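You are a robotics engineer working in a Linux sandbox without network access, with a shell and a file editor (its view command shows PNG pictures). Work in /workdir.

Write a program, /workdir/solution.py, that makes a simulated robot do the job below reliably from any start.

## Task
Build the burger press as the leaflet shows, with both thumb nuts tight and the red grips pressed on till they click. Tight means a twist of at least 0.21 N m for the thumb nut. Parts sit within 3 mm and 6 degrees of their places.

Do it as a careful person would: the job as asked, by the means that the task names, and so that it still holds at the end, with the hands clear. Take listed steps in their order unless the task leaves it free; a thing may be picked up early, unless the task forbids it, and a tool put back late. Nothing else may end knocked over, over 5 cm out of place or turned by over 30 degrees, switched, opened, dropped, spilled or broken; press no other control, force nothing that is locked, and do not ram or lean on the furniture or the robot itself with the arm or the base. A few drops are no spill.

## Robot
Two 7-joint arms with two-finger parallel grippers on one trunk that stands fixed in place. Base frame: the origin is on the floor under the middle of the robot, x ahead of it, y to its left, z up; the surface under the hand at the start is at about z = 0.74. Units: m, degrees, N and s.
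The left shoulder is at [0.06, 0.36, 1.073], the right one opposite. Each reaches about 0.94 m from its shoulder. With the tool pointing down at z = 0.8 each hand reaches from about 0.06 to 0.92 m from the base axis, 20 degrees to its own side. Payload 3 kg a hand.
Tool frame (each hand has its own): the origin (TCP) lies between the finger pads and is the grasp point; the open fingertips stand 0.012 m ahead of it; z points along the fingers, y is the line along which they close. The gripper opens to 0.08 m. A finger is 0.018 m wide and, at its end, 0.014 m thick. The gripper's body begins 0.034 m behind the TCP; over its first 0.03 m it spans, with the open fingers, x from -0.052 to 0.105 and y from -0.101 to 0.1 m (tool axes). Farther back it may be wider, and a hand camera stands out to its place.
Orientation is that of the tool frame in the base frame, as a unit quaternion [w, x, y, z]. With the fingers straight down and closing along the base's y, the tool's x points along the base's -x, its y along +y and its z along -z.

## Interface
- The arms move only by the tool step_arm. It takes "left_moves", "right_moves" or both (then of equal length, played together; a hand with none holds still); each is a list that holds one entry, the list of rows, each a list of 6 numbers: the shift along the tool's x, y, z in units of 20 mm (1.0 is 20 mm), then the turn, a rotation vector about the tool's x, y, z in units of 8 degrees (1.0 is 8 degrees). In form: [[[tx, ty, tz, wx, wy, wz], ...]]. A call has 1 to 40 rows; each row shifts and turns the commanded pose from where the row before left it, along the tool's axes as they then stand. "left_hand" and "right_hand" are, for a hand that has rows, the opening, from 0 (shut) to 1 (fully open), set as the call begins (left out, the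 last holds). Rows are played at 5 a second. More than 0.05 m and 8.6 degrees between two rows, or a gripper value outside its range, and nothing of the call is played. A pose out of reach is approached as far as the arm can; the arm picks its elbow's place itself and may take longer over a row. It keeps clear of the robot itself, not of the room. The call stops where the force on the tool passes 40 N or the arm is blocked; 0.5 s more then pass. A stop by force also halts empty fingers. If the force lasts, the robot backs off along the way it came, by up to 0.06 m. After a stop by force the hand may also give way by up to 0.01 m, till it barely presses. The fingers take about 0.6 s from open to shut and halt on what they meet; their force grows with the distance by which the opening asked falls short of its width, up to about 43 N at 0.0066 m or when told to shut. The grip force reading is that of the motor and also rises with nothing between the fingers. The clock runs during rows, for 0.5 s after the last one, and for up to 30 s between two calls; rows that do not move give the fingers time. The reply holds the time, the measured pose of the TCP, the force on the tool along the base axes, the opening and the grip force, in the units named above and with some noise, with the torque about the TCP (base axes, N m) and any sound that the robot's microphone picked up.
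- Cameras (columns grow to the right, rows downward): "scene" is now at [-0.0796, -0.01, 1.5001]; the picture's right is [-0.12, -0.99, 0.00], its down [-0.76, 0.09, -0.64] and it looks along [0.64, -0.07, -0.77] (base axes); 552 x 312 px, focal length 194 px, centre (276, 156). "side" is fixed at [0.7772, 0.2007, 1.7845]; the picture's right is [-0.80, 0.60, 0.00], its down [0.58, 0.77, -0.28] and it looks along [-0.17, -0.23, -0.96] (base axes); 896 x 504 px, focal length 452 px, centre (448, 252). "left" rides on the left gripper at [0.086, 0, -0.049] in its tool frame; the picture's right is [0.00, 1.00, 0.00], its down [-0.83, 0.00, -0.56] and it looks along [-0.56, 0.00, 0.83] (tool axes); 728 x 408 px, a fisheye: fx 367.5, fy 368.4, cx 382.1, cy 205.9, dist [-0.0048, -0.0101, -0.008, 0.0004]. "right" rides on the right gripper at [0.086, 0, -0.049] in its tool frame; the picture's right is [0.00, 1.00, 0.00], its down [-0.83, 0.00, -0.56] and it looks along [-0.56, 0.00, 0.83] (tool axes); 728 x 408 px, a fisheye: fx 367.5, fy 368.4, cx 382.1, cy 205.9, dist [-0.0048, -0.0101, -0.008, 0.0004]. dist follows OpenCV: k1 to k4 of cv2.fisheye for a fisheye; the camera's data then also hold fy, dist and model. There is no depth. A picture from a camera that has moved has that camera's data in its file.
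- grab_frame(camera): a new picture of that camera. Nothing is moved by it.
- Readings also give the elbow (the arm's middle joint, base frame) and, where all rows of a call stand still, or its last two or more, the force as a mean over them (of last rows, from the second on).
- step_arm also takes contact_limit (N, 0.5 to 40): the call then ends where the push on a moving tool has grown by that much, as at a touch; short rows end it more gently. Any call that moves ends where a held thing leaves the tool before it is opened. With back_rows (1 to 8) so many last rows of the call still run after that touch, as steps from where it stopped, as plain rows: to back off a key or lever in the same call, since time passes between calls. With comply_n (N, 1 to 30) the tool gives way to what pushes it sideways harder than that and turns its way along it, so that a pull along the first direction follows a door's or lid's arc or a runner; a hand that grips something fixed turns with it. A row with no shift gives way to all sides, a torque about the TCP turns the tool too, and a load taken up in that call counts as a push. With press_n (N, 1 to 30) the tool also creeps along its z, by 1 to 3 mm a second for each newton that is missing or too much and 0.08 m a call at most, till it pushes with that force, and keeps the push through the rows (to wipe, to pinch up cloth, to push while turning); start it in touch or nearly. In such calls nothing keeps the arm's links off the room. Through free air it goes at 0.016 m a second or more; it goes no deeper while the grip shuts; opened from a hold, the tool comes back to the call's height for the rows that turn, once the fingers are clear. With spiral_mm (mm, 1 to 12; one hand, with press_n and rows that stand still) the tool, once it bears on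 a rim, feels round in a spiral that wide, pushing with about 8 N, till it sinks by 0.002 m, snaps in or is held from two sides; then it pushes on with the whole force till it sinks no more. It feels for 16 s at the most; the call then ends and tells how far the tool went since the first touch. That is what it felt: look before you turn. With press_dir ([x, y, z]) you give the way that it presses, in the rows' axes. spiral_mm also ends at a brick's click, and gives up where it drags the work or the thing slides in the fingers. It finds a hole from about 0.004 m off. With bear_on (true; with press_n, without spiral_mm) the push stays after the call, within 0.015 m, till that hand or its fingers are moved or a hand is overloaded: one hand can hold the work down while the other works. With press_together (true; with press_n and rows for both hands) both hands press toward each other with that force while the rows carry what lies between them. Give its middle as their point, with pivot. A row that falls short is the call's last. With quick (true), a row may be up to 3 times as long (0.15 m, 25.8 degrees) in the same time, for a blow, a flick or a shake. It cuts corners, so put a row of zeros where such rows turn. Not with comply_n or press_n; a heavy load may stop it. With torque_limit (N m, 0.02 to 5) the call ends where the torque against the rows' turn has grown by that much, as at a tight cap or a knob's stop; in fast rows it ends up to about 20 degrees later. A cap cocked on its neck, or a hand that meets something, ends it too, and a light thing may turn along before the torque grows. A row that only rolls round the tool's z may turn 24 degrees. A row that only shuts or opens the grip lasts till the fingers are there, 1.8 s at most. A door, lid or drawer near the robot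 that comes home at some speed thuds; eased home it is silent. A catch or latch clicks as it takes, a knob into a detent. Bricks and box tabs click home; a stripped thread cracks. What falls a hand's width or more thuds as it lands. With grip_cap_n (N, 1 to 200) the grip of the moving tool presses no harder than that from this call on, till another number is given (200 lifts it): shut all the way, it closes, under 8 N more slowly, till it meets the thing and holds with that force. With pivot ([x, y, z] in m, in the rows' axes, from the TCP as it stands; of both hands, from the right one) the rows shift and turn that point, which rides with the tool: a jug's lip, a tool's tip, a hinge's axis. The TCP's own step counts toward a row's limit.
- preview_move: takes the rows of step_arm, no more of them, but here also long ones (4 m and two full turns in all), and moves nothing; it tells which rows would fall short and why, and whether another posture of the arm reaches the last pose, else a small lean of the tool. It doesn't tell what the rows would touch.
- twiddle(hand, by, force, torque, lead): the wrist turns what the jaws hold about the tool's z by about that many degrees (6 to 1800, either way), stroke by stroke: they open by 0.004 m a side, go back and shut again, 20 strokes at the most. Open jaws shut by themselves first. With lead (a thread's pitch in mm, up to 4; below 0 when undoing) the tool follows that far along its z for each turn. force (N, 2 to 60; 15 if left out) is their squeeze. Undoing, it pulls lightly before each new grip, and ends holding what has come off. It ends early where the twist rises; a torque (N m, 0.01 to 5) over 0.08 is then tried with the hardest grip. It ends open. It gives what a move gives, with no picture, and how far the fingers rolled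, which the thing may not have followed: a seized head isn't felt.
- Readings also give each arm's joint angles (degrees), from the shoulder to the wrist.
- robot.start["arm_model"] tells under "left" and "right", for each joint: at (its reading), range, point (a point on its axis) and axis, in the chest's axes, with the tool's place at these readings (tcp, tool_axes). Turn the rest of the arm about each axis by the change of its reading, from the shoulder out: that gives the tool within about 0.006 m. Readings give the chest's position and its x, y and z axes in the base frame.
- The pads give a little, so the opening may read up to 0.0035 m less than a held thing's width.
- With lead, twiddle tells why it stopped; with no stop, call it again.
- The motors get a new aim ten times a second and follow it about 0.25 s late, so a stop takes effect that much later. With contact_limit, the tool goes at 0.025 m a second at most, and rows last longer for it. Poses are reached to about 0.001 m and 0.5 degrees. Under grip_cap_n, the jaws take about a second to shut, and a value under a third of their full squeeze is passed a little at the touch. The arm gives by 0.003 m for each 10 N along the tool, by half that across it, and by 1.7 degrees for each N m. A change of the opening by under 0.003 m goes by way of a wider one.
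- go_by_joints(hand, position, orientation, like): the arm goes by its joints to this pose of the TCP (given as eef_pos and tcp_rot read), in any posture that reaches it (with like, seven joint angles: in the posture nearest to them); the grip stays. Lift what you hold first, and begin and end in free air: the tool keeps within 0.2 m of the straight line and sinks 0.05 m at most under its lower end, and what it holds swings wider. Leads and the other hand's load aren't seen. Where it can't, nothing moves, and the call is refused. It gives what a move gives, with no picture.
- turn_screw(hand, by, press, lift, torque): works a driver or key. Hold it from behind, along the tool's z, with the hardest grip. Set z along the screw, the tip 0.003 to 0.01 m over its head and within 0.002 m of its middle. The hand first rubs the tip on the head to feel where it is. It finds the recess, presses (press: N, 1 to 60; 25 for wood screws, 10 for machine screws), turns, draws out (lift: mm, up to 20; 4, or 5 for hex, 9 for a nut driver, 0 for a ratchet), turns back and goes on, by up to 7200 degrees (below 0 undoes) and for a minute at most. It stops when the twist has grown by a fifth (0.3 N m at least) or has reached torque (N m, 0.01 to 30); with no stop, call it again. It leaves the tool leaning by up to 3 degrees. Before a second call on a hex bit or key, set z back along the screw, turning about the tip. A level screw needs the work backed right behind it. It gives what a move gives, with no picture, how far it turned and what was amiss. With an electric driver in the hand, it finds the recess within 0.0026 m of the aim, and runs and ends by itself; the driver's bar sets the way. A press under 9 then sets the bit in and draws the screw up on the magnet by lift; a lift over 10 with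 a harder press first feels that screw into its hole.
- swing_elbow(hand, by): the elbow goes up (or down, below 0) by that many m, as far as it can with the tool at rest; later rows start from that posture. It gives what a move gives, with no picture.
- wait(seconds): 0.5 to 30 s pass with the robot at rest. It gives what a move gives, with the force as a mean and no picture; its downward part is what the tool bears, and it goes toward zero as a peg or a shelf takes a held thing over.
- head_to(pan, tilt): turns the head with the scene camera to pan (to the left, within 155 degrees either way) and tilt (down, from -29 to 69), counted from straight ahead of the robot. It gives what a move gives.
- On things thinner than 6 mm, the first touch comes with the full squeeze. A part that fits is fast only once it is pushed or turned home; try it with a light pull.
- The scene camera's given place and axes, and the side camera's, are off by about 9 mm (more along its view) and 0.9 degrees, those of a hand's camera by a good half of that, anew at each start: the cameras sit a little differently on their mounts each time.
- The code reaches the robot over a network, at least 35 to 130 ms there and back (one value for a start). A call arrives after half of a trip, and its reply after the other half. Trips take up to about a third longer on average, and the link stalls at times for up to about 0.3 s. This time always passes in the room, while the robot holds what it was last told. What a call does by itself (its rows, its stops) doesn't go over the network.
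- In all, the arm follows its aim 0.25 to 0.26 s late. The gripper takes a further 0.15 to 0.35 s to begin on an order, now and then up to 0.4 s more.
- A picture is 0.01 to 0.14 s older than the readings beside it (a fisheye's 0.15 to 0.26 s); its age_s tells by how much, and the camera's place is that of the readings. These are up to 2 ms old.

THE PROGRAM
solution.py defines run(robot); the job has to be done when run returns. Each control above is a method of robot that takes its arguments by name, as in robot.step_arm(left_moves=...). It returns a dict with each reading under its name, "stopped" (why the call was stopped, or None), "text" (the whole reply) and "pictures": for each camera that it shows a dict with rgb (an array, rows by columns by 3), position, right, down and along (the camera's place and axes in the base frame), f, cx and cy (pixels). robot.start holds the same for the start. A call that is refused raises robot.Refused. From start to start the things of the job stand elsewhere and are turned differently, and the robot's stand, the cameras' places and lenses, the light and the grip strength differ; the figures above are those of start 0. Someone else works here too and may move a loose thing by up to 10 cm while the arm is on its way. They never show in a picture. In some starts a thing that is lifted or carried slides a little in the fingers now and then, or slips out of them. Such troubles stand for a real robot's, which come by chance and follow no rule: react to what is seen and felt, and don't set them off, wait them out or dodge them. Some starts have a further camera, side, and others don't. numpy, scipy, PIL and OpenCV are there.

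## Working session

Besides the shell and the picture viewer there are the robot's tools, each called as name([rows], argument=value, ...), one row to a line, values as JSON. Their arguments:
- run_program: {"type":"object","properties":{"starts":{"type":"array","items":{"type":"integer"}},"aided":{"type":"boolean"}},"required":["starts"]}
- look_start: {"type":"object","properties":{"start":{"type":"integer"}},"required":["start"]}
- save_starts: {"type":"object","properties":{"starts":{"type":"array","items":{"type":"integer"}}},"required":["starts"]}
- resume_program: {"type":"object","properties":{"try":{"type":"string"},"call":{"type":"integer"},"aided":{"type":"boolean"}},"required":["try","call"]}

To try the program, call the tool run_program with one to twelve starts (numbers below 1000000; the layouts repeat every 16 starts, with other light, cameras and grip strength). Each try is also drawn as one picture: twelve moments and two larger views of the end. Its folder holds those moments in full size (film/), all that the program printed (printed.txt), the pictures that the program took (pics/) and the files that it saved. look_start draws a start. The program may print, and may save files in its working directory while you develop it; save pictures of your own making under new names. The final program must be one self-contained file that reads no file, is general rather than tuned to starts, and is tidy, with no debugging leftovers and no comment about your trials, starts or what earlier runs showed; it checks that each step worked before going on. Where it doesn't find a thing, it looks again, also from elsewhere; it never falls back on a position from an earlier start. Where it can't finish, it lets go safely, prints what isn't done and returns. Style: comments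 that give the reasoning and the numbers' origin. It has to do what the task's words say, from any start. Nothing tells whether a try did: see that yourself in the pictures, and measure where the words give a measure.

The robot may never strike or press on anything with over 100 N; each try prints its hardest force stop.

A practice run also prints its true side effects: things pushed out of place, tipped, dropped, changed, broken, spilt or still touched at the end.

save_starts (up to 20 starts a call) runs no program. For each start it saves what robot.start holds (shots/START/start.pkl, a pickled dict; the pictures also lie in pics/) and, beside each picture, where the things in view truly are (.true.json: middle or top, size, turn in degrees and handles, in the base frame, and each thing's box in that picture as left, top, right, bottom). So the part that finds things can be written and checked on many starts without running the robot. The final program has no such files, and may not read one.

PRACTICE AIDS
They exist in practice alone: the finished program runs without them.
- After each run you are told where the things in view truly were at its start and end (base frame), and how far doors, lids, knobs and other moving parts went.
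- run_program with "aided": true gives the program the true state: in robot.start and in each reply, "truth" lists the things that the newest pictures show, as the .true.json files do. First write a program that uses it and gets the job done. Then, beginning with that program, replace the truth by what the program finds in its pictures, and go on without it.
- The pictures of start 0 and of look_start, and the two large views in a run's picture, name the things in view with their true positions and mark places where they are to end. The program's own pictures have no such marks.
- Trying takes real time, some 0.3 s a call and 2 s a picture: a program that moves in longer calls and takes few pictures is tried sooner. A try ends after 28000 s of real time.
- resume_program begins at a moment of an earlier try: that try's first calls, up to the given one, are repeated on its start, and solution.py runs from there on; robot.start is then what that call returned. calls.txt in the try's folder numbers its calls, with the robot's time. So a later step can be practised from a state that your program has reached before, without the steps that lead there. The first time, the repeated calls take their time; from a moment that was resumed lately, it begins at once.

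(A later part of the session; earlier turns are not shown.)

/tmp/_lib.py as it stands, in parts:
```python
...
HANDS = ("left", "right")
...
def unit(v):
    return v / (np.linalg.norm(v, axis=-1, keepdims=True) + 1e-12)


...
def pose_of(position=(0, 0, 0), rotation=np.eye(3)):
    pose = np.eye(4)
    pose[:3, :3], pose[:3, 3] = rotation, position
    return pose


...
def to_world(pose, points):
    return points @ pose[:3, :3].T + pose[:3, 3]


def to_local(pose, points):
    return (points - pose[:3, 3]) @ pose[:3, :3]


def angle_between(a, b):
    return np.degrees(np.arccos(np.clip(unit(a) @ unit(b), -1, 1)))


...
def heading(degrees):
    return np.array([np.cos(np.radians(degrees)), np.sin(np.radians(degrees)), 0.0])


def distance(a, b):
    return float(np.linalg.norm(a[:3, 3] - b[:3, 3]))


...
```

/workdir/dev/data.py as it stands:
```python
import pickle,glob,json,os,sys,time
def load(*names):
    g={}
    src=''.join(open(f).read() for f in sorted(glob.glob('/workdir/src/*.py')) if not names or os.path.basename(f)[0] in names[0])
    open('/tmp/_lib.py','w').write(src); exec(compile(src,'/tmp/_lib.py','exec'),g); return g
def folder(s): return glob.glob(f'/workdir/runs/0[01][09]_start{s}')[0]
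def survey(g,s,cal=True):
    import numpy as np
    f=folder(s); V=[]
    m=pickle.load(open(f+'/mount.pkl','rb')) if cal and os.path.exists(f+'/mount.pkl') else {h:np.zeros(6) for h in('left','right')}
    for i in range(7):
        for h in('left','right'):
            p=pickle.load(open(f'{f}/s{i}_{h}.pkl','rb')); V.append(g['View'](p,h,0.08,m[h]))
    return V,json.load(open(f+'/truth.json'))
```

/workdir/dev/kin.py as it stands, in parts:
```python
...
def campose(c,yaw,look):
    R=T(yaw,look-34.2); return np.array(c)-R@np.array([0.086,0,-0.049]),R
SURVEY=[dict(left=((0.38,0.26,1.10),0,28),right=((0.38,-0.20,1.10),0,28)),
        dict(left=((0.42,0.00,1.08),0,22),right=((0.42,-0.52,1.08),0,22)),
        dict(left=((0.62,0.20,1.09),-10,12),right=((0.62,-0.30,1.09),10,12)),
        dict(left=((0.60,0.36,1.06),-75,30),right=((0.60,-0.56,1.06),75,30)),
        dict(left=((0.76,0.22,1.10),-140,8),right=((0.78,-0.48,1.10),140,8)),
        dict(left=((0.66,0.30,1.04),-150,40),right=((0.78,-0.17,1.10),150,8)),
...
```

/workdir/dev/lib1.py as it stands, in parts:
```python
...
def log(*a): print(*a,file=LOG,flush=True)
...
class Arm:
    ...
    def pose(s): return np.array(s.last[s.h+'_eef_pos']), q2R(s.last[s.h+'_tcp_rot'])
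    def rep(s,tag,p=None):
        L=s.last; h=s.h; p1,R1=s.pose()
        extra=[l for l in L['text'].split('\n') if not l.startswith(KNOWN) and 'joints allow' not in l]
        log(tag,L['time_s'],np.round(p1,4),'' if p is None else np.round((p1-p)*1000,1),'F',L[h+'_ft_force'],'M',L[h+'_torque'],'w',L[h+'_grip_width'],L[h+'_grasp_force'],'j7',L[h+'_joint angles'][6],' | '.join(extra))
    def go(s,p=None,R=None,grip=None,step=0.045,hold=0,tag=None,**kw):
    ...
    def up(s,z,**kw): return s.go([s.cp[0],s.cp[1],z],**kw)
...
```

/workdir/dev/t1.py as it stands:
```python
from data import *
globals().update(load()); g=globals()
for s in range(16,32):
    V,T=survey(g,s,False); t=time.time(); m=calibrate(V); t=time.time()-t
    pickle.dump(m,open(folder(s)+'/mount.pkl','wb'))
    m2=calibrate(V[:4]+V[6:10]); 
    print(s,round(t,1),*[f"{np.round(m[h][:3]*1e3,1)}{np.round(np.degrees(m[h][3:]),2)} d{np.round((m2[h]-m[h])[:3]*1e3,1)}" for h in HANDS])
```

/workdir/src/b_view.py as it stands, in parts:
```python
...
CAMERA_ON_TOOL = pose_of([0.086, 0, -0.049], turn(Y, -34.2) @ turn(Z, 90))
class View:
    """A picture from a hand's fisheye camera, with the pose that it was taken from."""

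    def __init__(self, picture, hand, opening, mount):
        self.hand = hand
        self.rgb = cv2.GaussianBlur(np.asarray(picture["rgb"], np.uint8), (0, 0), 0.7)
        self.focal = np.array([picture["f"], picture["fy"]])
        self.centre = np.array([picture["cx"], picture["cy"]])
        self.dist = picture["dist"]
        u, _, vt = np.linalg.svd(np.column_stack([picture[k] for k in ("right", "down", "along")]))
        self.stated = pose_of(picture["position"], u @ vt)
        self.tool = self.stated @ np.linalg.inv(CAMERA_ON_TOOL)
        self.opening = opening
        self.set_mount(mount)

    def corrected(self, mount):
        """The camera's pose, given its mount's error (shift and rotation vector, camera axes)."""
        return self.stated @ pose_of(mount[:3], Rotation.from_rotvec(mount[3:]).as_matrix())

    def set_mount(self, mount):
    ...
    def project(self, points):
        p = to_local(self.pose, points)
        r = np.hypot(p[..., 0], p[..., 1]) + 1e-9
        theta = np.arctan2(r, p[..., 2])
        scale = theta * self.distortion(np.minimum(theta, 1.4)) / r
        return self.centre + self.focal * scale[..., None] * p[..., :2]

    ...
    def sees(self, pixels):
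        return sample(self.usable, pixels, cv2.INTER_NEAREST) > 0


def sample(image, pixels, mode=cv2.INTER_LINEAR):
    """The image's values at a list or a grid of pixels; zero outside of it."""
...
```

View /workdir/view/a.png

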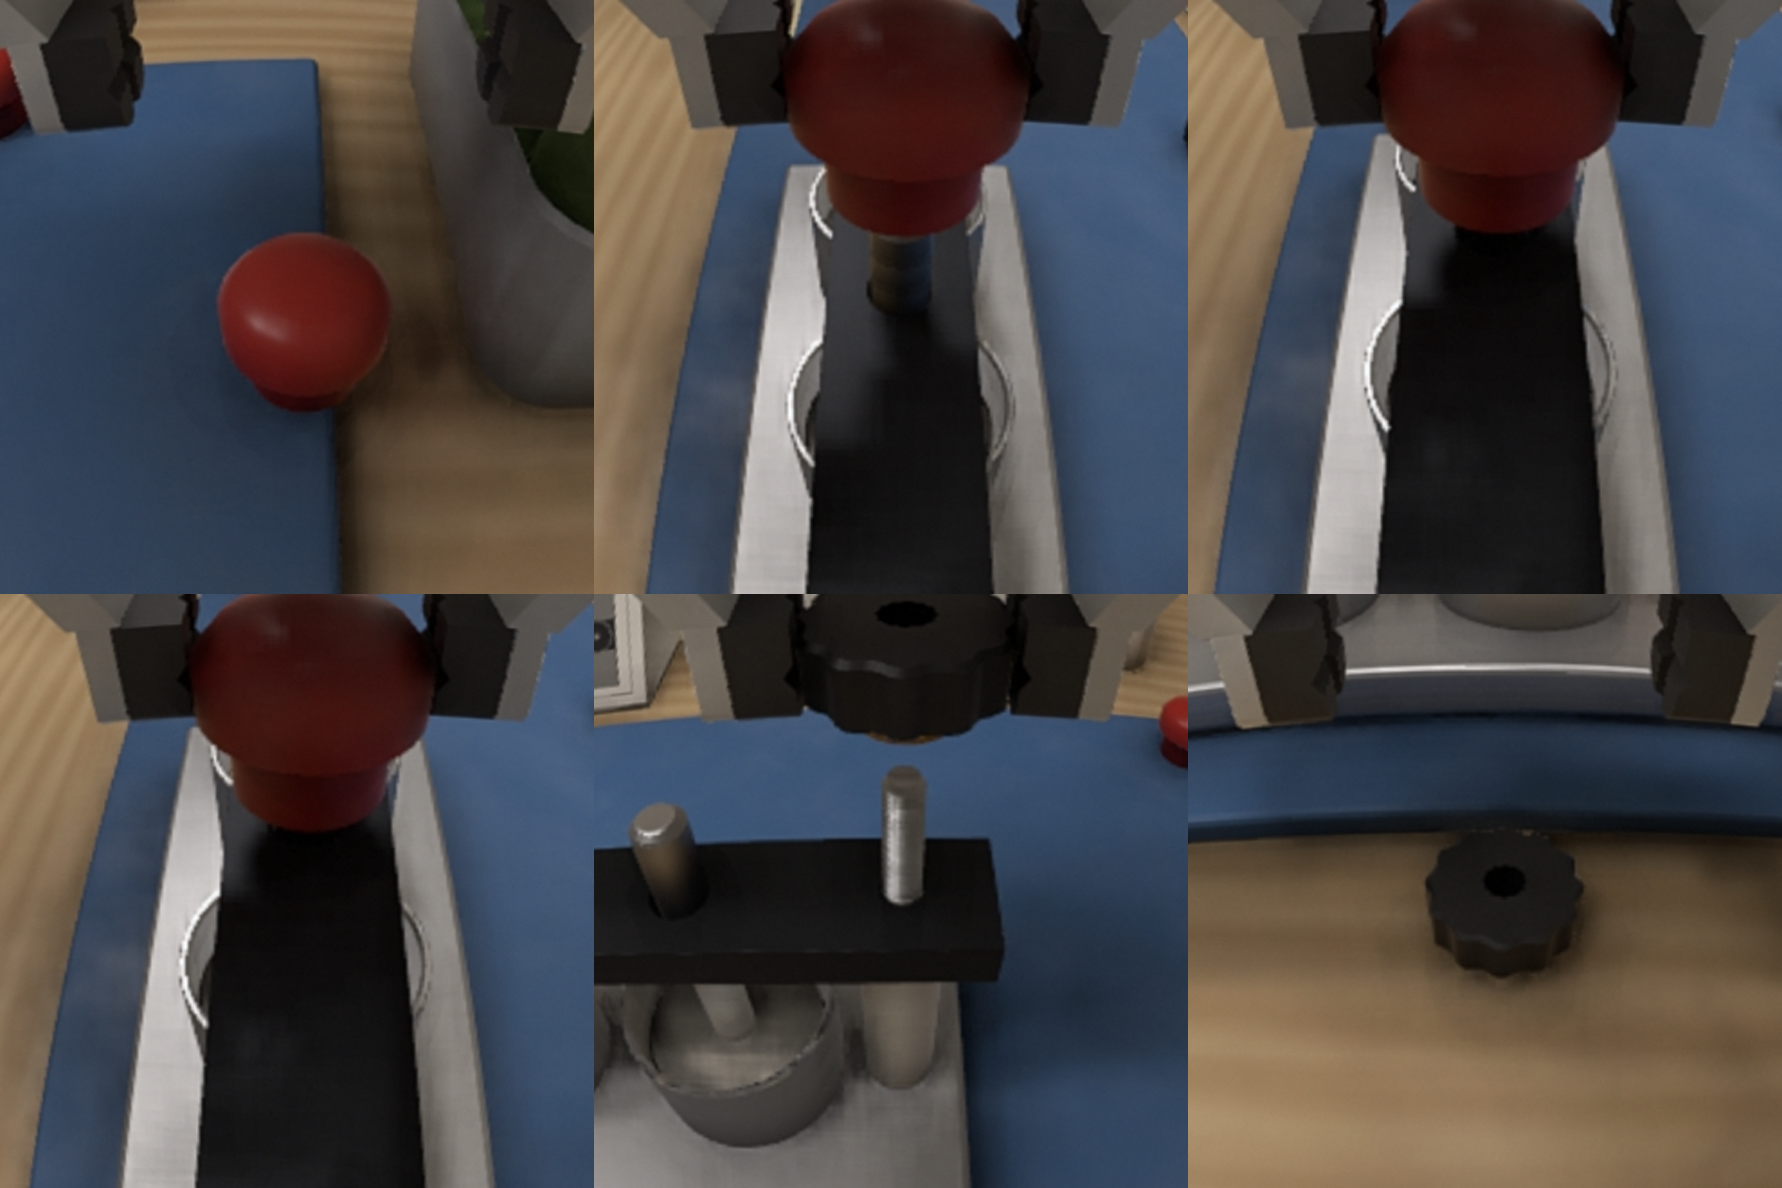

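```bash
cd /workdir; cat > src/c_shape.py <<'E'
# ---------------------------------------------------------------- the parts' shapes

class Shape:
    """A part as turned solids and blocks; the origin is the middle of its foot, z its axis.

    A solid is (x, profile), with the profile as (radius, height) from the bottom up.  A block
    is (half length, half width, height).  A mark is a circle on a flat face, such as a hole's
    mouth: (x, radius, height, 1 on a top face or -1 underneath).  All are given in millimetres.
    """

    def __init__(self, solids=(), block=None, marks=()):
        self.block = None if block is None else np.array(block) / 1000
        edges, bands, drums = [], [], []
        for x, profile in solids:
            x, profile = x / 1000, np.array(profile) / 1000
            steps = np.diff(profile, axis=0)
            normals = np.vstack([[0, -1], unit(steps[:, ::-1] * [1, -1]), [0, 1]])
            for (r, h), below, above in zip(profile, normals, normals[1:]):
                edges.append(self.circle(x, r, h, below, above, below @ above < 0.6))
            for start, step, normal in zip(profile, steps, normals[1:]):
                if step[1] > 0:
                    count = int(np.ceil(np.linalg.norm(step) / 0.002))
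                    bands += [(x, *(start + step * (k + 0.5) / count), *normal) for k in range(count)]
                    drums.append((x, start[0] + min(step[0], 0), start[1], start[1] + step[1]))
        for x, r, h, facing in marks:
            edges.append(self.circle(x / 1000, r / 1000, h / 1000, (0, facing), (0, facing), True))
        if block is not None:
            edges += self.block_edges()
        self.edges = np.vstack(edges)       # rows: point, tangent, the two faces' normals, sharp
        self.bands = np.array(bands).reshape(-1, 5)
        self.drums = np.array(drums).reshape(-1, 4)
        self.corners = self.edges[:, :3]
        self.height = self.corners[:, 2].max()
        self.radius = np.hypot(self.corners[:, 0], self.corners[:, 1]).max()

    @staticmethod
    def circle(x, r, h, below, above, sharp):
        out = np.array([heading(a) for a in np.linspace(0, 360, max(12, int(r / 0.0003)), False)])
        return np.column_stack([out * r + [x, 0, h], np.cross(Z, out), out * below[0] + Z * below[1],
                                out * above[0] + Z * above[1], np.full(len(out), sharp)])

    def block_edges(self):
        half, edges = self.block * [1, 1, 0.5], []
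        for i, j, k in ((0, 1, 2), (1, 2, 0), (2, 0, 1)):
            along, a, b = np.eye(3)[[i, j, k]]
            for sa, sb in itertools.product((1, -1), repeat=2):
                for t in np.arange(0.002 - half[i], half[i] - 0.001, 0.003):
                    point = along * t + a * sa * half[j] + b * sb * half[k] + Z * half[2]
                    edges.append(np.r_[point, along, a * sa, b * sb, 1])
        return edges

    def contour(self, eye):
        """The edges facing an eye: points, tangents, and outward directions (zero if inside)."""
        e = self.edges
        first, second = (((eye - e[:, :3]) * e[:, k:k + 3]).sum(1) > 0 for k in (6, 9))
        outline = first != second
        keep = outline | (first & (e[:, 12] > 0))
        found = [np.column_stack([e[:, :6], (e[:, 6:9] + e[:, 9:12]) * outline[:, None]])[keep]]
        # A turned face's outline runs where its normal is square to the line of sight.
        x, r, h, nr, nz = self.bands.T
        cos = (r + nz / nr * (h - eye[2])) / (np.hypot(eye[0] - x, eye[1]) + 1e-9)
        for side in (1, -1):
            a = np.arctan2(eye[1], eye[0] - x) + side * np.arccos(np.clip(cos, -1, 1))
            c, s = np.cos(a), np.sin(a)
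            found.append(np.column_stack([x + r * c, r * s, h, -nz * c, -nz * s, nr,
                                          nr * c, nr * s, nz])[abs(cos) < 1])
        found = np.vstack(found)
        return found[:, :3], found[:, 3:6], found[:, 6:]

    def hides(self, points, eye, grow=-0.0003):
        """Which points lie behind this shape; shrunk a little, it doesn't hide its own edges."""
        ray = eye - points
        ray = np.where(abs(ray) < 1e-9, 1e-9, ray)
        x, r, low, high = self.drums.T
        px, py, pz = points[:, :1] - x, points[:, 1:2], points[:, 2:]
        a, b = (ray[:, :2] ** 2).sum(1)[:, None], px * ray[:, :1] + py * ray[:, 1:2]
        root = np.sqrt(np.maximum(b * b - a * (px * px + py * py - (r + grow) ** 2), 0))
        t0, t1 = (low - grow - pz) / ray[:, 2:], (high + grow - pz) / ray[:, 2:]
        enter = np.maximum(np.maximum((-b - root) / a, np.minimum(t0, t1)), 0)
        hidden = (enter < np.minimum(np.minimum((root - b) / a, np.maximum(t0, t1)), 1)).any(1)
        if self.block is not None:
            t0 = (self.block * [-1, -1, 0] - grow - points) / ray
            t1 = (self.block + grow - points) / ray
            enter = np.maximum(np.minimum(t0, t1).max(1), 0)
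            hidden |= enter < np.minimum(np.maximum(t0, t1).min(1), 1)
        return hidden


# Sizes measured on close pictures and between the fingers.
PEGS, POSTS = (-78, 0, 78), (-125, 125)
SHAPES = {
    "base": Shape([(x, [(6, 19), (6, 23)]) for x in PEGS]
                  + [(x, [(4, 19), (4, 129), (3, 131)]) for x in POSTS], block=(145, 50, 19)),
    "disc": Shape([(0, [(26.2, 0), (26.2, 11)])]),
    "ring": Shape([(0, [(29.2, 0), (29.2, 40)])], marks=[(0, 27, 40, 1), (0, 27, 0, -1)]),
    "plunger": Shape([(0, [(26.3, 0), (26.3, 11)]), (0, [(6, 11), (6, 90), (4.5, 93)])]),
    "tube": Shape([(0, [(10, 0), (10, 70)])], marks=[(0, 5, 70, 1), (0, 5, 0, -1)]),
    "bar": Shape(block=(145, 15, 12),
                 marks=[(x, 6.75 if x in PEGS else 4.5, h, facing)
                        for x in PEGS + POSTS for h, facing in ((12, 1), (0, -1))]),
    "nut": Shape([(0, [(9, 0), (9, 6), (15.6, 6), (15.6, 18)])], marks=[(0, 4, 18, 1), (0, 4, 0, -1)]),
    "grip": Shape([(0, [(12.5, 0), (12.5, 10), (15, 11), (17, 15), (18, 20), (17.4, 24), (15, 28),
                        (11, 30.5), (5, 32)])]),
}


class Thing:
    """A part of the kit and where it is believed to be."""

    def __init__(self, kind, pose):
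        self.kind, self.shape, self.pose = kind, SHAPES[kind], pose

    @property
    def axis(self):
        return self.pose[:3, 2]

    @property
    def middle(self):
        return self.pose[:3, 3] + self.axis * self.shape.height / 2

    def hides(self, points, eye, **how):
        return self.shape.hides(to_local(self.pose, points), to_local(self.pose, eye), **how)


# ---------------------------------------------------------------- fitting shapes to pictures

def visible_contour(group, view, others):
    """Rows of point, tangent and outward direction along the group's edges in a view."""
    found = []
    for thing in group:
        points, tangents, outward = thing.shape.contour(to_local(thing.pose, view.eye))
        rotation = thing.pose[:3, :3].T
        found.append(np.hstack([to_world(thing.pose, points), tangents @ rotation, outward @ rotation]))
    found = np.vstack(found)
    # Points closer together than about three pixels would only repeat each other.
    found = found[::max(1, int(np.linalg.norm(group[0].middle - view.eye) / 0.16))]
    found = found[view.sees(view.project(found[:, :3]))]
    for thing in group:
        found = found[~thing.hides(found[:, :3], view.eye)]
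    for thing in others:
        if len(found) and thing not in group:
            found = found[~thing.hides(found[:, :3], view.eye, grow=0.0005)]
    return found


def project_across(view, points, directions):
    """The points' pixels, and how far these move for a metre along the directions."""
    pixels = view.project(np.stack([points, points + 1e-4 * directions]))
    return pixels[0], (pixels[1] - pixels[0]) * 1e4


def find_edges(view, points, tangents, reach):
    """Looks across each contour point, within about reach metres, for an edge in the picture.

    Gives the direction of the search in space, how far off the edge is along it, the edge's
    strength (0 to 1), and the pixels per metre there.
    """
    across = unit(np.cross(tangents, points - view.eye))
    pixels, step = project_across(view, points, across)
    along = unit(project_across(view, points, tangents)[1])
    normal = along[:, ::-1] * [1, -1]
    scale = (step * normal).sum(1)
    normal, scale = normal * np.sign(scale)[:, None], abs(scale) + 1e-6
    window = np.maximum(reach * scale, 1.2)[:, None]
    half = int(min(2 * np.median(window), 30)) + 2
    t = np.arange(-half, half + 1.0)
    line = pixels[:, None] + normal[:, None] * t[:, None]
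    colour = sum(sample(view.rgb, line + k * along[:, None]).astype(np.float32) for k in (-1.3, 0, 1.3)) / 3
    # Contrast relative to the brightness, so that edges in shadow count like those in the light.
    slope = np.linalg.norm(colour[:, 2:] - colour[:, :-2], axis=2)
    contrast = (slope / (colour[:, 1:-1].mean(2) + 50))[:, 1:-1]
    before, here, after = slope[:, :-2], slope[:, 1:-1], slope[:, 2:]
    peak = (here > before) & (here >= after) & view.sees(line[:, 2:-2])
    offset = t[2:-2] + 0.5 * (after - before) / np.maximum(2 * here - before - after, 1e-6) * peak
    strength = peak * contrast ** 2 / (contrast ** 2 + 0.13 ** 2)
    best = np.arange(len(points)), (strength * np.exp(-0.5 * (offset / window) ** 2)).argmax(1)
    return across, offset[best] / scale, strength[best], scale


def edge_equations(view, contour, reach, pivot):
    """Weighted equations for the shift, and the turn about the pivot, that brings edges home."""
    points = contour[:, :3]
    across, offset, strength, scale = find_edges(view, points, contour[:, 3:6], reach)
    doubt = np.maximum(reach, 0.9 / scale)
    weight = np.sqrt(strength) / (1 + (offset / doubt) ** 2) / (0.7 * doubt + 0.0004)
    return np.hstack([across, np.cross(points - pivot, across)]) * weight[:, None], offset * weight


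def fit(group, views, others=(), reaches=(0.004, 0.002, 0.001, 0.0005), slack=(0.02, 0.02, 30, 30)):
    """Moves a rigid group of things until their edges lie on those in the views.

    The slack is how far the present pose may be wrong: sideways, in height (m), in tilt and in
    heading (degrees).  It settles what the views leave open, such as depth in a single picture.
    """
    prior = 1 / np.r_[slack[0], slack[0], slack[1], np.radians([slack[2], slack[2], slack[3]])] ** 2
    total = np.zeros(6)
    for reach in reaches:
        contours = [(v, c) for v in views for c in [visible_contour(group, v, others)] if len(c) > 5]
        for _ in range(3):
            pivot = group[0].middle
            matrix, vector = np.diag(prior), -prior * total
            for view, contour in contours:
                rows, offsets = edge_equations(view, contour, reach, pivot)
                matrix, vector = matrix + rows.T @ rows, vector + rows.T @ offsets
            change = np.linalg.solve(matrix, vector)
            total += change
            rotation = Rotation.from_rotvec(change[3:]).as_matrix()
            step = pose_of(pivot + change[:3] - rotation @ pivot, rotation)
            for thing in group:
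                thing.pose = step @ thing.pose
            for _, contour in contours:
                contour[:, :3] = to_world(step, contour[:, :3])
            if np.linalg.norm(change[:3]) + 0.03 * np.linalg.norm(change[3:]) < 0.1 * reach:
                break


def agreement(group, views, others=()):
    """The share of the group's visible edges that the views confirm; 0 if hardly any are in view."""
    scores = [np.zeros(8)]
    for view in views:
        contour = visible_contour(group, view, others)
        if len(contour) > 5:
            _, offset, strength, scale = find_edges(view, contour[:, :3], contour[:, 3:6], 0.0005)
            scores.append(strength * np.exp(-0.5 * (offset / np.maximum(0.0006, 1 / scale)) ** 2))
    return float(np.concatenate(scores).mean())


def refine_mounts(things, views, mounts):
    """Improves the mounts and the things' poses together, on the things' edges in all views."""
    count = 12 + 6 * len(things)
    for reach in (0.0015, 0.001, 0.0007, 0.0005, 0.0005, 0.0005):
        # Damping holds back what no picture shows, such as a round part's spin.
        matrix, vector = np.diag(np.tile([1e4] * 3 + [30.0] * 3, count // 6)), np.zeros(count)
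        for view, (n, thing) in itertools.product(views, enumerate(things)):
            contour = visible_contour([thing], view, neighbours(thing, things))
            if len(contour) > 5:
                rows, offsets = edge_equations(view, contour, reach, thing.middle)
                about_eye = rows[:, 3:] + np.cross(thing.middle - view.eye, rows[:, :3])
                rows = np.hstack([-rows[:, :3] @ view.pose[:3, :3], -about_eye @ view.pose[:3, :3], rows])
                index = np.r_[np.arange(6) + 6 * HANDS.index(view.hand), np.arange(6) + 12 + 6 * n]
                matrix[np.ix_(index, index)] += rows.T @ rows
                vector[index] += rows.T @ offsets
        changes = np.linalg.solve(matrix, vector).reshape(-1, 6)
        for hand, change in zip(HANDS, changes):
            mounts[hand] = mounts[hand] + change
        for view in views:
            view.set_mount(mounts[view.hand])
        for thing, change in zip(things, changes[2:]):
            rotation = Rotation.from_rotvec(change[3:]).as_matrix()
            thing.pose = pose_of(thing.middle + change[:3] - rotation @ thing.middle, rotation) @ thing.pose


def neighbours(thing, things):
    """The things near enough to hide some of this one."""
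    return [t for t in things if t is not thing
            and np.linalg.norm(t.middle - thing.middle) < t.shape.radius + thing.shape.radius + 0.06]


E
cat >> dev/data.py <<'E'
KIND={'press base':'base','mould disc':'disc','mould ring':'ring','plunger':'plunger','bridge bar':'bar','spacer tube':'tube','palm grip':'grip'}
def from_truth(g,t):
    k=KIND[t['name']]; import numpy as np
    R=g['turn']([0,0,1],t['yaw']); return g['Thing'](k,g['pose_of'](np.array(t['centre'])-R[:,2]*g['SHAPES'][k].height/2,R))
def overlay(g,view,things,zoom=3,box=None,others=None,size=None):
    import cv2,numpy as np
    if box is None:
        u=view.project(np.vstack([g['to_world'](t.pose,t.shape.corners) for t in things])); c=(u.min(0)+u.max(0))/2; r=(u.max(0)-u.min(0)).max()/2*1.25+3; box=(c[0]-r,c[1]-r,2*r,2*r)
    if size: zoom=size/box[2]
    W,H=int(round(box[2]*zoom)),int(round(box[3]*zoom))
    im=cv2.warpAffine(view.rgb,np.array([[zoom,0,-box[0]*zoom],[0,zoom,-box[1]*zoom]]),(W,H),flags=cv2.INTER_CUBIC)
    for t in things:
        c=g['visible_contour']([t],view,others or things)
        for p in (view.project(c[:,:3])-box[:2])*zoom: cv2.circle(im,(int(p[0]*16),int(p[1]*16)),14,(255,0,255) if t.kind!='grip' else (0,255,0),-1,cv2.LINE_AA,4)
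    return im[::-1,::-1]
def sheet(ims,cols,out='/workdir/view/a.png'):
    import numpy as np; from PIL import Image
    w=max(i.shape[1] for i in ims); h=max(i.shape[0] for i in ims); W=Image.new('RGB',(w*cols,h*((len(ims)+cols-1)//cols)))
    for k,i in enumerate(ims): W.paste(Image.fromarray(np.ascontiguousarray(i)),((k%cols)*w,(k//cols)*h))
    W.save(out)
E
cat > dev/t2.py <<'E'
from data import *
globals().update(load()); g=globals(); np.set_printoptions(suppress=True)
for s in map(int,sys.argv[1:]):
    V,T=survey(g,s); m=pickle.load(open(folder(s)+'/mount.pkl','rb')); m0=dict(m)
    T=[t for t in T if t['tilt']<4]; things=[from_truth(g,t) for t in T]
    t0=time.time()
    for t in things: fit([t],V,neighbours(t,things))
    t1=time.time(); a0=[agreement([t],V,neighbours(t,things)) for t in things]
    t2=time.time(); refine_mounts(things,V,m); t3=time.time()
    print(s,np.round([t1-t0,t2-t1,t3-t2],1),*[f"{np.round((m[h]-m0[h])[:3]*1e3,1)}{np.round(np.degrees((m[h]-m0[h])[3:]),2)}" for h in HANDS])
    for t,tr,a in zip(things,T,a0):
        if len(sys.argv)==2: print('  ',t.kind,np.round((t.middle-tr['centre'])*1e3,1),round(t.pose[2,3],4),round(angle_between(t.axis,Z),1),round(a,2),round(agreement([t],V,neighbours(t,things)),2))
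    pickle.dump((m,[(t.kind,t.pose) for t in things]),open(folder(s)+'/fit.pkl','wb'))
ims=[]
for k in 'base disc ring plunger tube bar grip'.split():
    t=[t for t in things if t.kind==k][0]
    vs=sorted([v for v in V if len(visible_contour([t],v,[]))>15],key=lambda v:np.linalg.norm(v.eye-t.middle))
    ims+=[overlay(g,v,[t],size=330) for v in vs[:3]]
sheet(ims,6)
E
cd dev; python3 t2.py 17
```

```text
17 [0.6 0.1 0.7] [ 0.2 -0.3 -0.6][-0.05 -0.05  0.02] [ 0.5 -0.2 -0.4][-0.03 -0.03  0.01]
   base [ 0.2 -1.3 -1.1] 0.7484 0.2 0.54 0.55
   disc [-0.4 -0.7 -0.1] 0.7494 0.5 0.71 0.71
   ring [-0.3 -0.7 -0.1] 0.7399 0.7 0.6 0.6
   plunger [-0.4 -1.8  0.8] 0.7413 0.2 0.72 0.73
   disc [-0.2 -0.5 -0.1] 0.7494 0.6 0.77 0.77
   ring [-0.3 -0.7  0.4] 0.7504 1.1 0.72 0.72
   disc [-0.8 -0.6 -0.2] 0.7493 0.2 0.7 0.7
   ring [-0.2 -0.8 -0.6] 0.7494 1.9 0.64 0.64
   plunger [ 0.5 -1.2  2.1] 0.7516 0.3 0.65 0.66
   bar [ 0.5 -0.9 -0.1] 0.7499 1.0 0.76 0.76
   tube [ 0.3 -0.3 -0.4] 0.7496 0.5 0.68 0.68
   tube [-0.1 -0.2  0.2] 0.7502 0.1 0.73 0.72
   grip [ 0.5 -1.3  1.2] 0.7512 1.5 0.74 0.74
   grip [ 0.5 -1.2  1. ] 0.751 1.2 0.78 0.79
```

View /workdir/view/a.png

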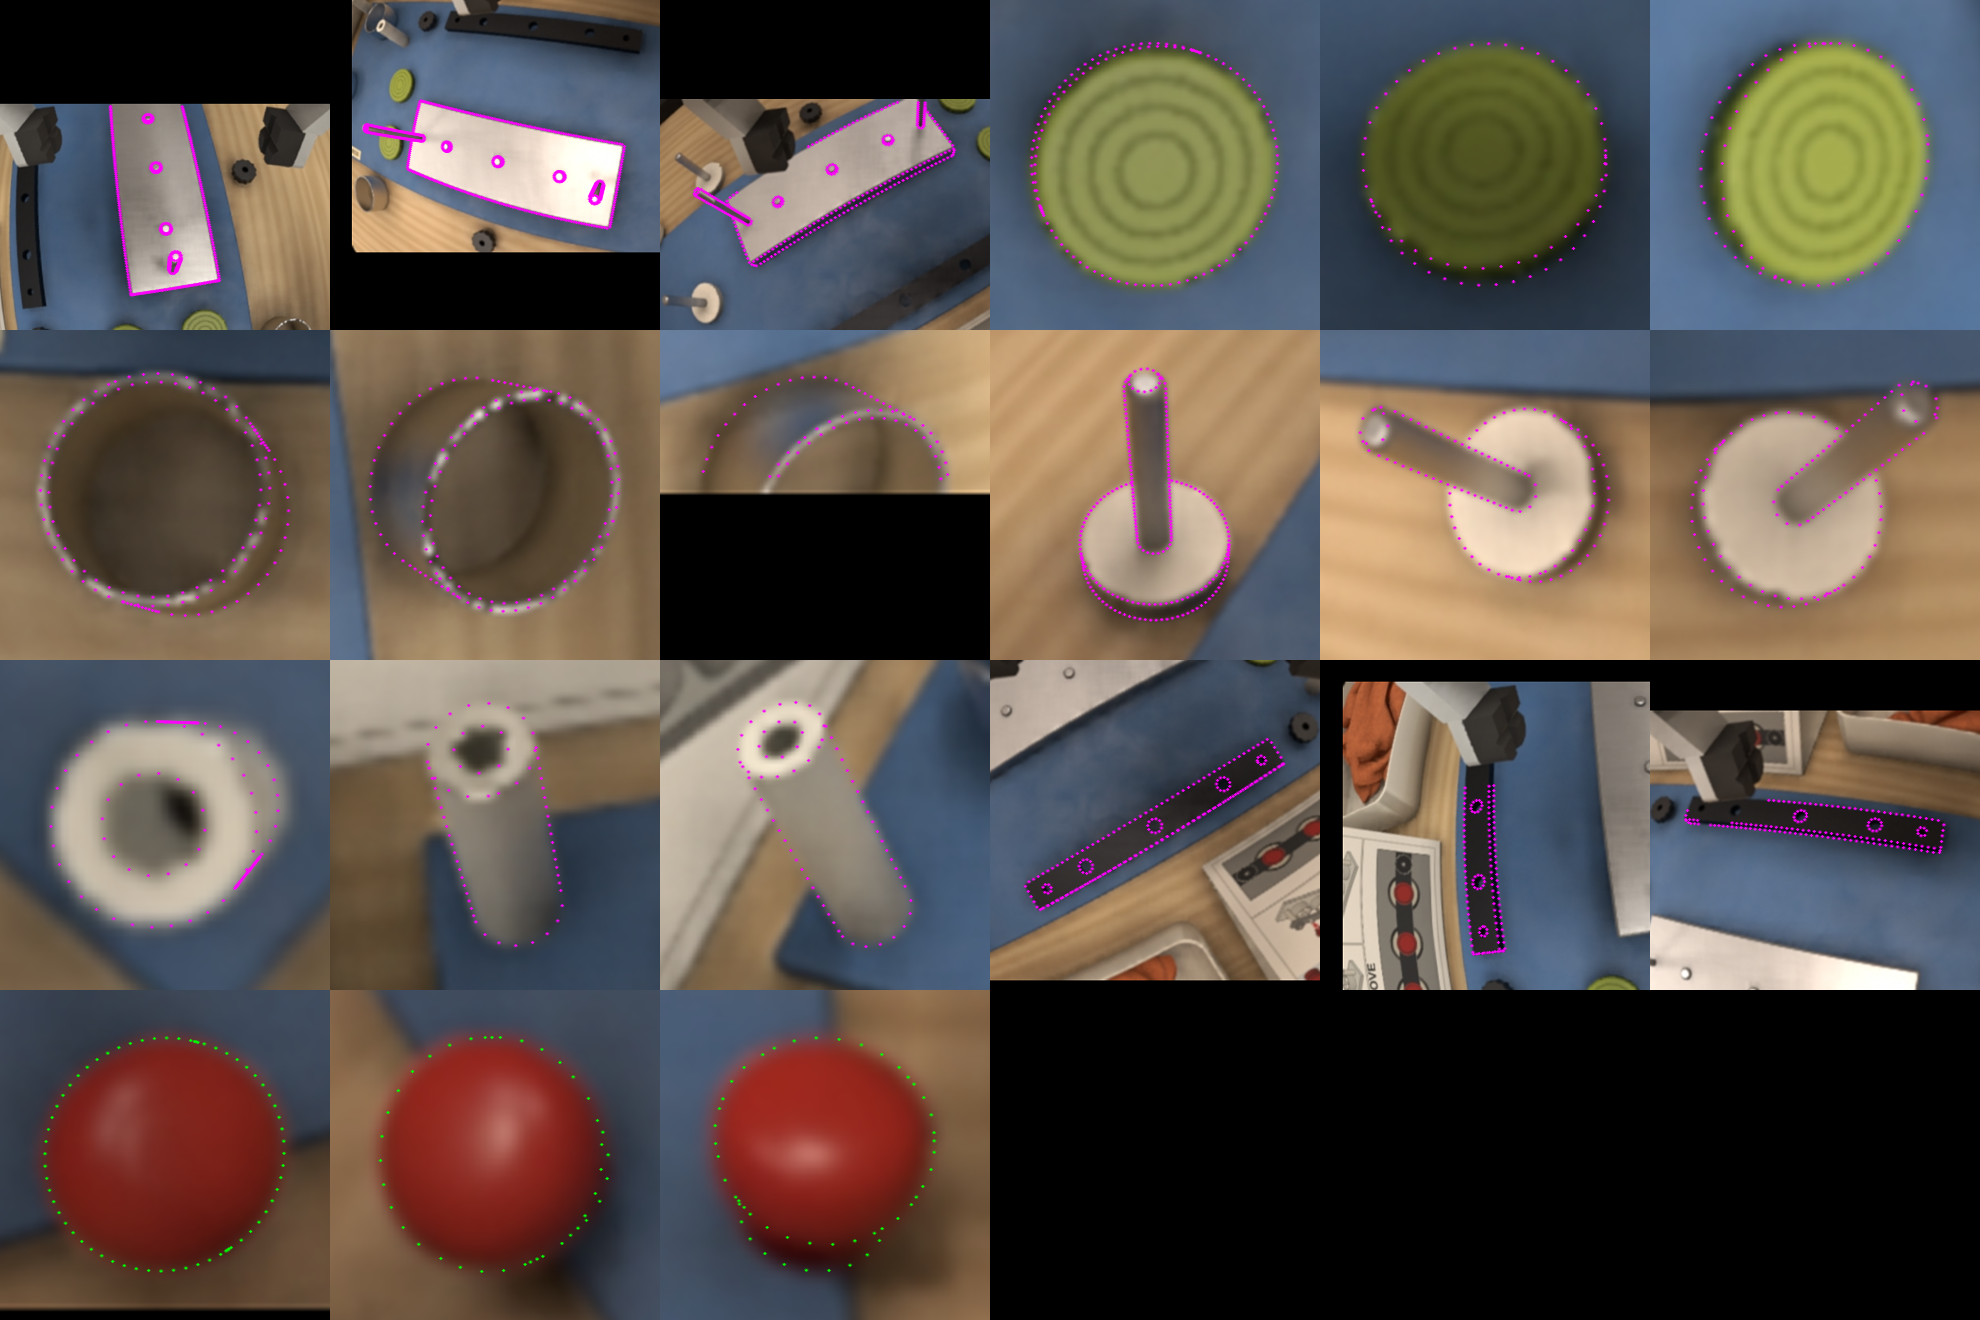

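save_starts(starts=[16,17,18,19,20,21,22,23,24,25,26,27,28,29,30,31])

```text
shots/16: start.pkl, pics/000_scene.true.json, pics/000_right.true.json, pics/000_left.true.json, pics/000_side.true.json
shots/17: start.pkl, pics/000_scene.true.json, pics/000_right.true.json, pics/000_left.true.json, pics/000_side.true.json
shots/18: start.pkl, pics/000_scene.true.json, pics/000_right.true.json, pics/000_left.true.json, pics/000_side.true.json
shots/19: start.pkl, pics/000_scene.true.json, pics/000_right.true.json, pics/000_left.true.json, pics/000_side.true.json
shots/20: start.pkl, pics/000_scene.true.json, pics/000_right.true.json, pics/000_left.true.json, pics/000_side.true.json
shots/21: start.pkl, pics/000_scene.true.json, pics/000_right.true.json, pics/000_left.true.json, pics/000_side.true.json
shots/22: start.pkl, pics/000_scene.true.json, pics/000_right.true.json, pics/000_left.true.json, pics/000_side.true.json
shots/23: start.pkl, pics/000_scene.true.json, pics/000_right.true.json, pics/000_left.true.json, pics/000_side.true.json
shots/24: start.pkl, pics/000_scene.true.json, pics/000_right.true.json, pics/000_left.true.json, pics/000_side.true.json
shots/25: start.pkl, pics/000_scene.true.json, pics/000_right.true.json, pics/000_left.true.json, pics/000_side.true.json
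shots/26: start.pkl, pics/000_scene.true.json, pics/000_right.true.json, pics/000_left.true.json, pics/000_side.true.json
shots/27: start.pkl, pics/000_scene.true.json, pics/000_right.true.json, pics/000_left.true.json, pics/000_side.true.json
shots/28: start.pkl, pics/000_scene.true.json, pics/000_right.true.json, pics/000_left.true.json, pics/000_side.true.json
shots/29: start.pkl, pics/000_scene.true.json, pics/000_right.true.json, pics/000_left.true.json, pics/000_side.true.json
shots/30: start.pkl, pics/000_scene.true.json, pics/000_right.true.json, pics/000_left.true.json, pics/000_side.true.json
shots/31: start.pkl, pics/000_scene.true.json, pics/000_right.true.json, pics/000_left.true.json, pics/000_side.true.json
```

```bash
cd /workdir/dev; cat > t3.py <<'E'
from data import *
globals().update(load()); g=globals(); np.set_printoptions(suppress=True)
for s in range(16,32):
    V,T=survey(g,s); m=pickle.load(open(folder(s)+'/mount.pkl','rb'))
    T=[t for t in T if t['tilt']<4]; things=[from_truth(g,t) for t in T]
    for t in things: fit([t],V,neighbours(t,things))
    refine_mounts(things,V,m)
    pickle.dump((m,[(t.kind,t.pose) for t in things]),open(folder(s)+'/fit.pkl','wb'))
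    st=pickle.load(open(f'../shots/{s}/start.pkl','rb')); o=f'{s}'
    for h in HANDS:
        e=[]
        for t,tr in zip(things,T):
            vs=[v for v in V if v.hand==h and np.linalg.norm(v.eye-t.middle)<.42 and len(visible_contour([t],v,[]))>20]
            if len(vs)>=3 and t.kind not in('base','bar'):
                u=Thing(t.kind,t.pose); fit([u],vs,neighbours(t,things),reaches=(.001,.0005)); e.append(u.middle-tr['centre'])
        b=np.array(st[h+'_eef_pos'])-View(st['pictures'][h],h,.08,np.zeros(6)).tool[:3,3]
        o+=f"  {h} n{len(e)} err {np.round(np.median(e,0)*1e3,1)} read-cam {np.round(b*1e3,1)}"
    print(o)
E
python3 t3.py
```

```text
16  left n7 err [-0.  -0.4 -0.4] read-cam [-0.5  0.1 -0.1]  right n6 err [ 0.8 -0.9  1. ] read-cam [-1.   0.6  0.9]
17  left n8 err [-0.3 -0.4 -0.1] read-cam [-0.1  0.7 -0.4]  right n4 err [ 0.5 -1.3  1.1] read-cam [-0.6  1.4  0.8]
18  left n3 err [-0.2  0.5 -0.9] read-cam [ 0.  -0.4  0.1]  right n3 err [0.4 0.8 0.1] read-cam [-0.5 -0.7  0.6]
19  left n5 err [-0.4  0.6 -0.7] read-cam [-0.2 -0.3 -0.1]  right n3 err [1.3 1.5 1. ] read-cam [-1.1 -1.2  0.8]
20  left n5 err [-0.2  0.4 -0.5] read-cam [ 1.7 -0.4  1.2]  right n5 err [0.2 1.1 0.1] read-cam [-0.7 -0.8  1. ]
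21  left n6 err [-0.3 -0.2 -0.7] read-cam [ 0.1 -0.2 -0.3]  right n5 err [-0.9  0.6  0.4] read-cam [ 0.7 -0.4  0.9]
22  left n4 err [ 0.2 -0.1 -0.5] read-cam [0.1 0.3 0.1]  right n4 err [ 0.5 -0.9  0.6] read-cam [-0.5  1.1  0.7]
23  left n5 err [-0.6  0.5 -1.6] read-cam [-0.  -0.2  0. ]  right n7 err [-0.4  1.8 -0.2] read-cam [ 0.1 -1.2  1. ]
24  left n4 err [-0.1  0.3 -0.2] read-cam [-0.   0.4 -0.4]  right n2 err [-0.3 -0.7  0.9] read-cam [0.5 1.2 0.5]
25  left n6 err [0.  0.2 0.7] read-cam [-0.5  0.3  0. ]  right n4 err [ 1.  -0.4  1. ] read-cam [-0.8  0.4  0.5]
26  left n5 err [-0.6 -0.6 -0.6] read-cam [0.2 0.5 0.1]  right n4 err [-0.9 -1.   0.9] read-cam [0.7 1.  0.6]
27  left n7 err [-0.1 -0.2 -0.7] read-cam [-0.5  0.1 -0.4]  right n4 err [ 1.1 -0.6 -0.2] read-cam [-1.2  0.9  0.7]
28  left n5 err [-0.5 -0.2 -1.4] read-cam [-0.   0.2 -0.2]  right n6 err [-1.5 -0.1  0.6] read-cam [1.6 0.2 0.9]
29  left n7 err [-0.   0.4 -0.6] read-cam [-0.1  0.2 -0.3]  right n5 err [ 1.   1.4 -0.1] read-cam [-1.  -0.6  0.9]
30  left n6 err [ 0.1 -0.4 -0.4] read-cam [-0.5  0.  -0.2]  right n4 err [ 1.2 -0.8  1.5] read-cam [1.2 0.5 2.6]
31  left n7 err [ 0.1  0.7 -0.4] read-cam [ 0.2 -0.1 -0.4]  right n5 err [-0.   1.4  0.7] read-cam [ 0.4 -1.3  0.6]
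```

```bash
cd /workdir
python3 - <<'E'
s=open('src/b_view.py').read()
s=s.replace("def __init__(self, picture, hand, opening, mount):","def __init__(self, picture, reading, hand, mount):")
s=s.replace('''        self.stated = pose_of(picture["position"], u @ vt)
        self.tool = self.stated @ np.linalg.inv(CAMERA_ON_TOOL)
        self.opening = opening
''','''        # The tool's position is exact in the readings; its axes come with more digits in the picture.
        self.tool = pose_of(reading[hand + "_eef_pos"], u @ vt @ CAMERA_ON_TOOL[:3, :3].T)
        self.opening = reading[hand + "_grip_width"]
''')
s=s.replace("return self.stated @ pose_of(mount[:3]","return self.tool @ CAMERA_ON_TOOL @ pose_of(mount[:3]")
open('src/b_view.py','w').write(s)
s=open('dev/data.py').read().replace("V.append(g['View'](p,h,0.08,m[h]))","V.append(g['View'](p,p['reading'],h,m[h]))"); open('dev/data.py','w').write(s)
import re,pickle,glob
exec(open('dev/lib1.py').read().split("LOG=")[0]); exec(open('dev/kin.py').read())
for f in glob.glob('runs/0[01][09]_start*'):
    for l in open(f+'/log.txt').readlines()[:14]:
        i,h=l.split()[:2]; e=np.array(re.search(r'\[(.*?)\]',l).group(1).split(),float)/1000
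        p=pickle.load(open(f'{f}/s{i}_{h}.pkl','rb')); pos=campose(*SURVEY[int(i)][h])[0]+e
        p['reading']={h+'_eef_pos':pos,h+'_grip_width':0.08}; pickle.dump(p,open(f'{f}/s{i}_{h}.pkl','wb'))
        if f.endswith('28'):
            Rc=np.c_[p['right'],p['down'],p['along']]@np.array([[0,-0.8271,-0.562],[1,0,0],[0,-0.562,0.8271]]).T
            print(i,h,np.round((pos-(p['position']-Rc@[.086,0,-.049]))*1e3,1))
E
cd dev; python3 t1.py >/dev/null; python3 t3.py | cut -c1-130
```

```text
0 left [ 0.2  0.  -0.6]
0 right [ 1.4 -0.1  0.5]
1 left [ 0.3  0.2 -0.1]
1 right [1.3 0.4 0.7]
2 left [ 0.5 -0.1 -0.2]
2 right [1.7 0.1 0.9]
3 left [-0.   0.1 -0. ]
3 right [1.5 0.1 0.8]
4 left [ 0.6  0.4 -0.2]
4 right [1.5 0.2 0.9]
5 left [ 0.4  0.2 -0.1]
5 right [ 1.7 -0.1  0.7]
6 left [ 0.4  0.1 -0.4]
6 right [1.2 0.  1.1]Traceback (most recent call last):
  File "/workdir/dev/t3.py", line 16, in <module>
    b=np.array(st[h+'_eef_pos'])-View(st['pictures'][h],h,.08,np.zeros(6)).tool[:3,3]
                                 ~~~~^^^^^^^^^^^^^^^^^^^^^^^^^^^^^^^^^^^^^
  File "/tmp/_lib.py", line 83, in __init__
    self.tool = pose_of(reading[hand + "_eef_pos"], u @ vt @ CAMERA_ON_TOOL[:3, :3].T)
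                                ~~~~~^~~~~~~~~~~~
TypeError: unsupported operand type(s) for +: 'float' and 'str'
```

```bash
cd /workdir/dev; cat > t3.py <<'E'
from data import *
globals().update(load()); g=globals(); np.set_printoptions(suppress=True)
for s in range(16,32):
  o=f'{s}'
  for var in(1,0):
    V,T=survey(g,s); m=pickle.load(open(folder(s)+'/mount.pkl','rb'))
    if var:
        for h in HANDS:
            vs=[v for v in V if v.hand==h]; P=[pickle.load(open(f'{folder(s)}/s{i}_{h}.pkl','rb')) for i in range(7)]
            st=np.array([p['position']-v.tool[:3,:3]@[.086,0,-.049] for p,v in zip(P,vs)]); b=np.mean([v.tool[:3,3] for v in vs]-st,0)
            for v,q in zip(vs,st): v.tool[:3,3]=q+b; v.set_mount(m[h])
    T=[t for t in T if t['tilt']<4]; things=[from_truth(g,t) for t in T]
    for t in things: fit([t],V,neighbours(t,things))
    refine_mounts(things,V,m)
    pickle.dump((m,[(t.kind,t.pose) for t in things]),open(folder(s)+'/fit.pkl','wb'))
    e=np.array([t.middle-tr['centre'] for t,tr in zip(things,T)])*1e3
    d=[]
    for t in things:
        for v in V:
            if t.kind in('disc','grip','tube') and len(visible_contour([t],v,[]))>30 and np.linalg.norm(v.eye-t.middle)<.4:
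                u=Thing(t.kind,t.pose); fit([u],[v],neighbours(t,things),reaches=(.0007,),slack=(.02,1e-5,.01,.01)); d.append(distance(u.pose,t.pose))
    o+=f"  {np.round(np.median(e[:,:2],0),1)} {np.round(e[:,:2].std(0),1)} agree {np.mean([agreement([t],V,neighbours(t,things)) for t in things]):.3f} single {np.median(d)*1e3:.2f}"
  print(o)
E
python3 t3.py | cut -c1-130
```

```text
16  [-0.2 -0.2] [0.2 0.2] agree 0.704 single 0.16  [-0.2 -0.2] [0.2 0.2] agree 0.700 single 0.23
17  [-0.4  0.1] [0.3 0.2] agree 0.700 single 0.19  [-0.3  0.1] [0.2 0.2] agree 0.702 single 0.17
18  [-0.3  0.1] [0.2 0.2] agree 0.685 single 0.21  [-0.2  0. ] [0.1 0.2] agree 0.688 single 0.17
19  [-0.   0.1] [0.4 0.3] agree 0.711 single 0.17  [-0.1  0. ] [0.4 0.3] agree 0.713 single 0.15
20  [-0.4 -0.1] [0.2 0.4] agree 0.699 single 0.31  [-0.4  0. ] [0.2 0.2] agree 0.710 single 0.19
21  [ 0.  -0.1] [0.1 0.2] agree 0.719 single 0.21  [ 0.  -0.1] [0.1 0.2] agree 0.721 single 0.21
22  [0.1 0.2] [0.3 0.2] agree 0.656 single 0.19  [0.1 0.2] [0.2 0.1] agree 0.659 single 0.13
23  [-0.4  0.3] [0.2 0.2] agree 0.729 single 0.13  [-0.3  0.3] [0.2 0.2] agree 0.727 single 0.17
24  [0.1 0.7] [0.2 0.1] agree 0.695 single 0.09  [0.2 0.6] [0.2 0.2] agree 0.692 single 0.22
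25  [-0.   0.2] [0.1 0.2] agree 0.684 single 0.24  [-0.   0.2] [0.2 0.2] agree 0.684 single 0.19
26  [-0.3  0. ] [0.2 0.2] agree 0.687 single 0.16  [-0.2  0. ] [0.2 0.2] agree 0.688 single 0.15
27  [-0.2  0.1] [0.3 0.3] agree 0.677 single 0.19  [-0.2  0.1] [0.3 0.3] agree 0.681 single 0.17
28  [-0.  0.] [0.1 0.1] agree 0.722 single 0.19  [ 0. -0.] [0.2 0.1] agree 0.722 single 0.18
29  [-0.3  0.2] [0.2 0.2] agree 0.696 single 0.23  [-0.3  0.1] [0.3 0.2] agree 0.697 single 0.17
30  [0.  0.3] [0.4 0.5] agree 0.686 single 0.30  [-0.1 -0.3] [0.2 0.1] agree 0.701 single 0.20
31  [0.2 0.2] [0.1 0.2] agree 0.674 single 0.17  [0.2 0.2] [0.1 0.2] agree 0.674 single 0.19
```

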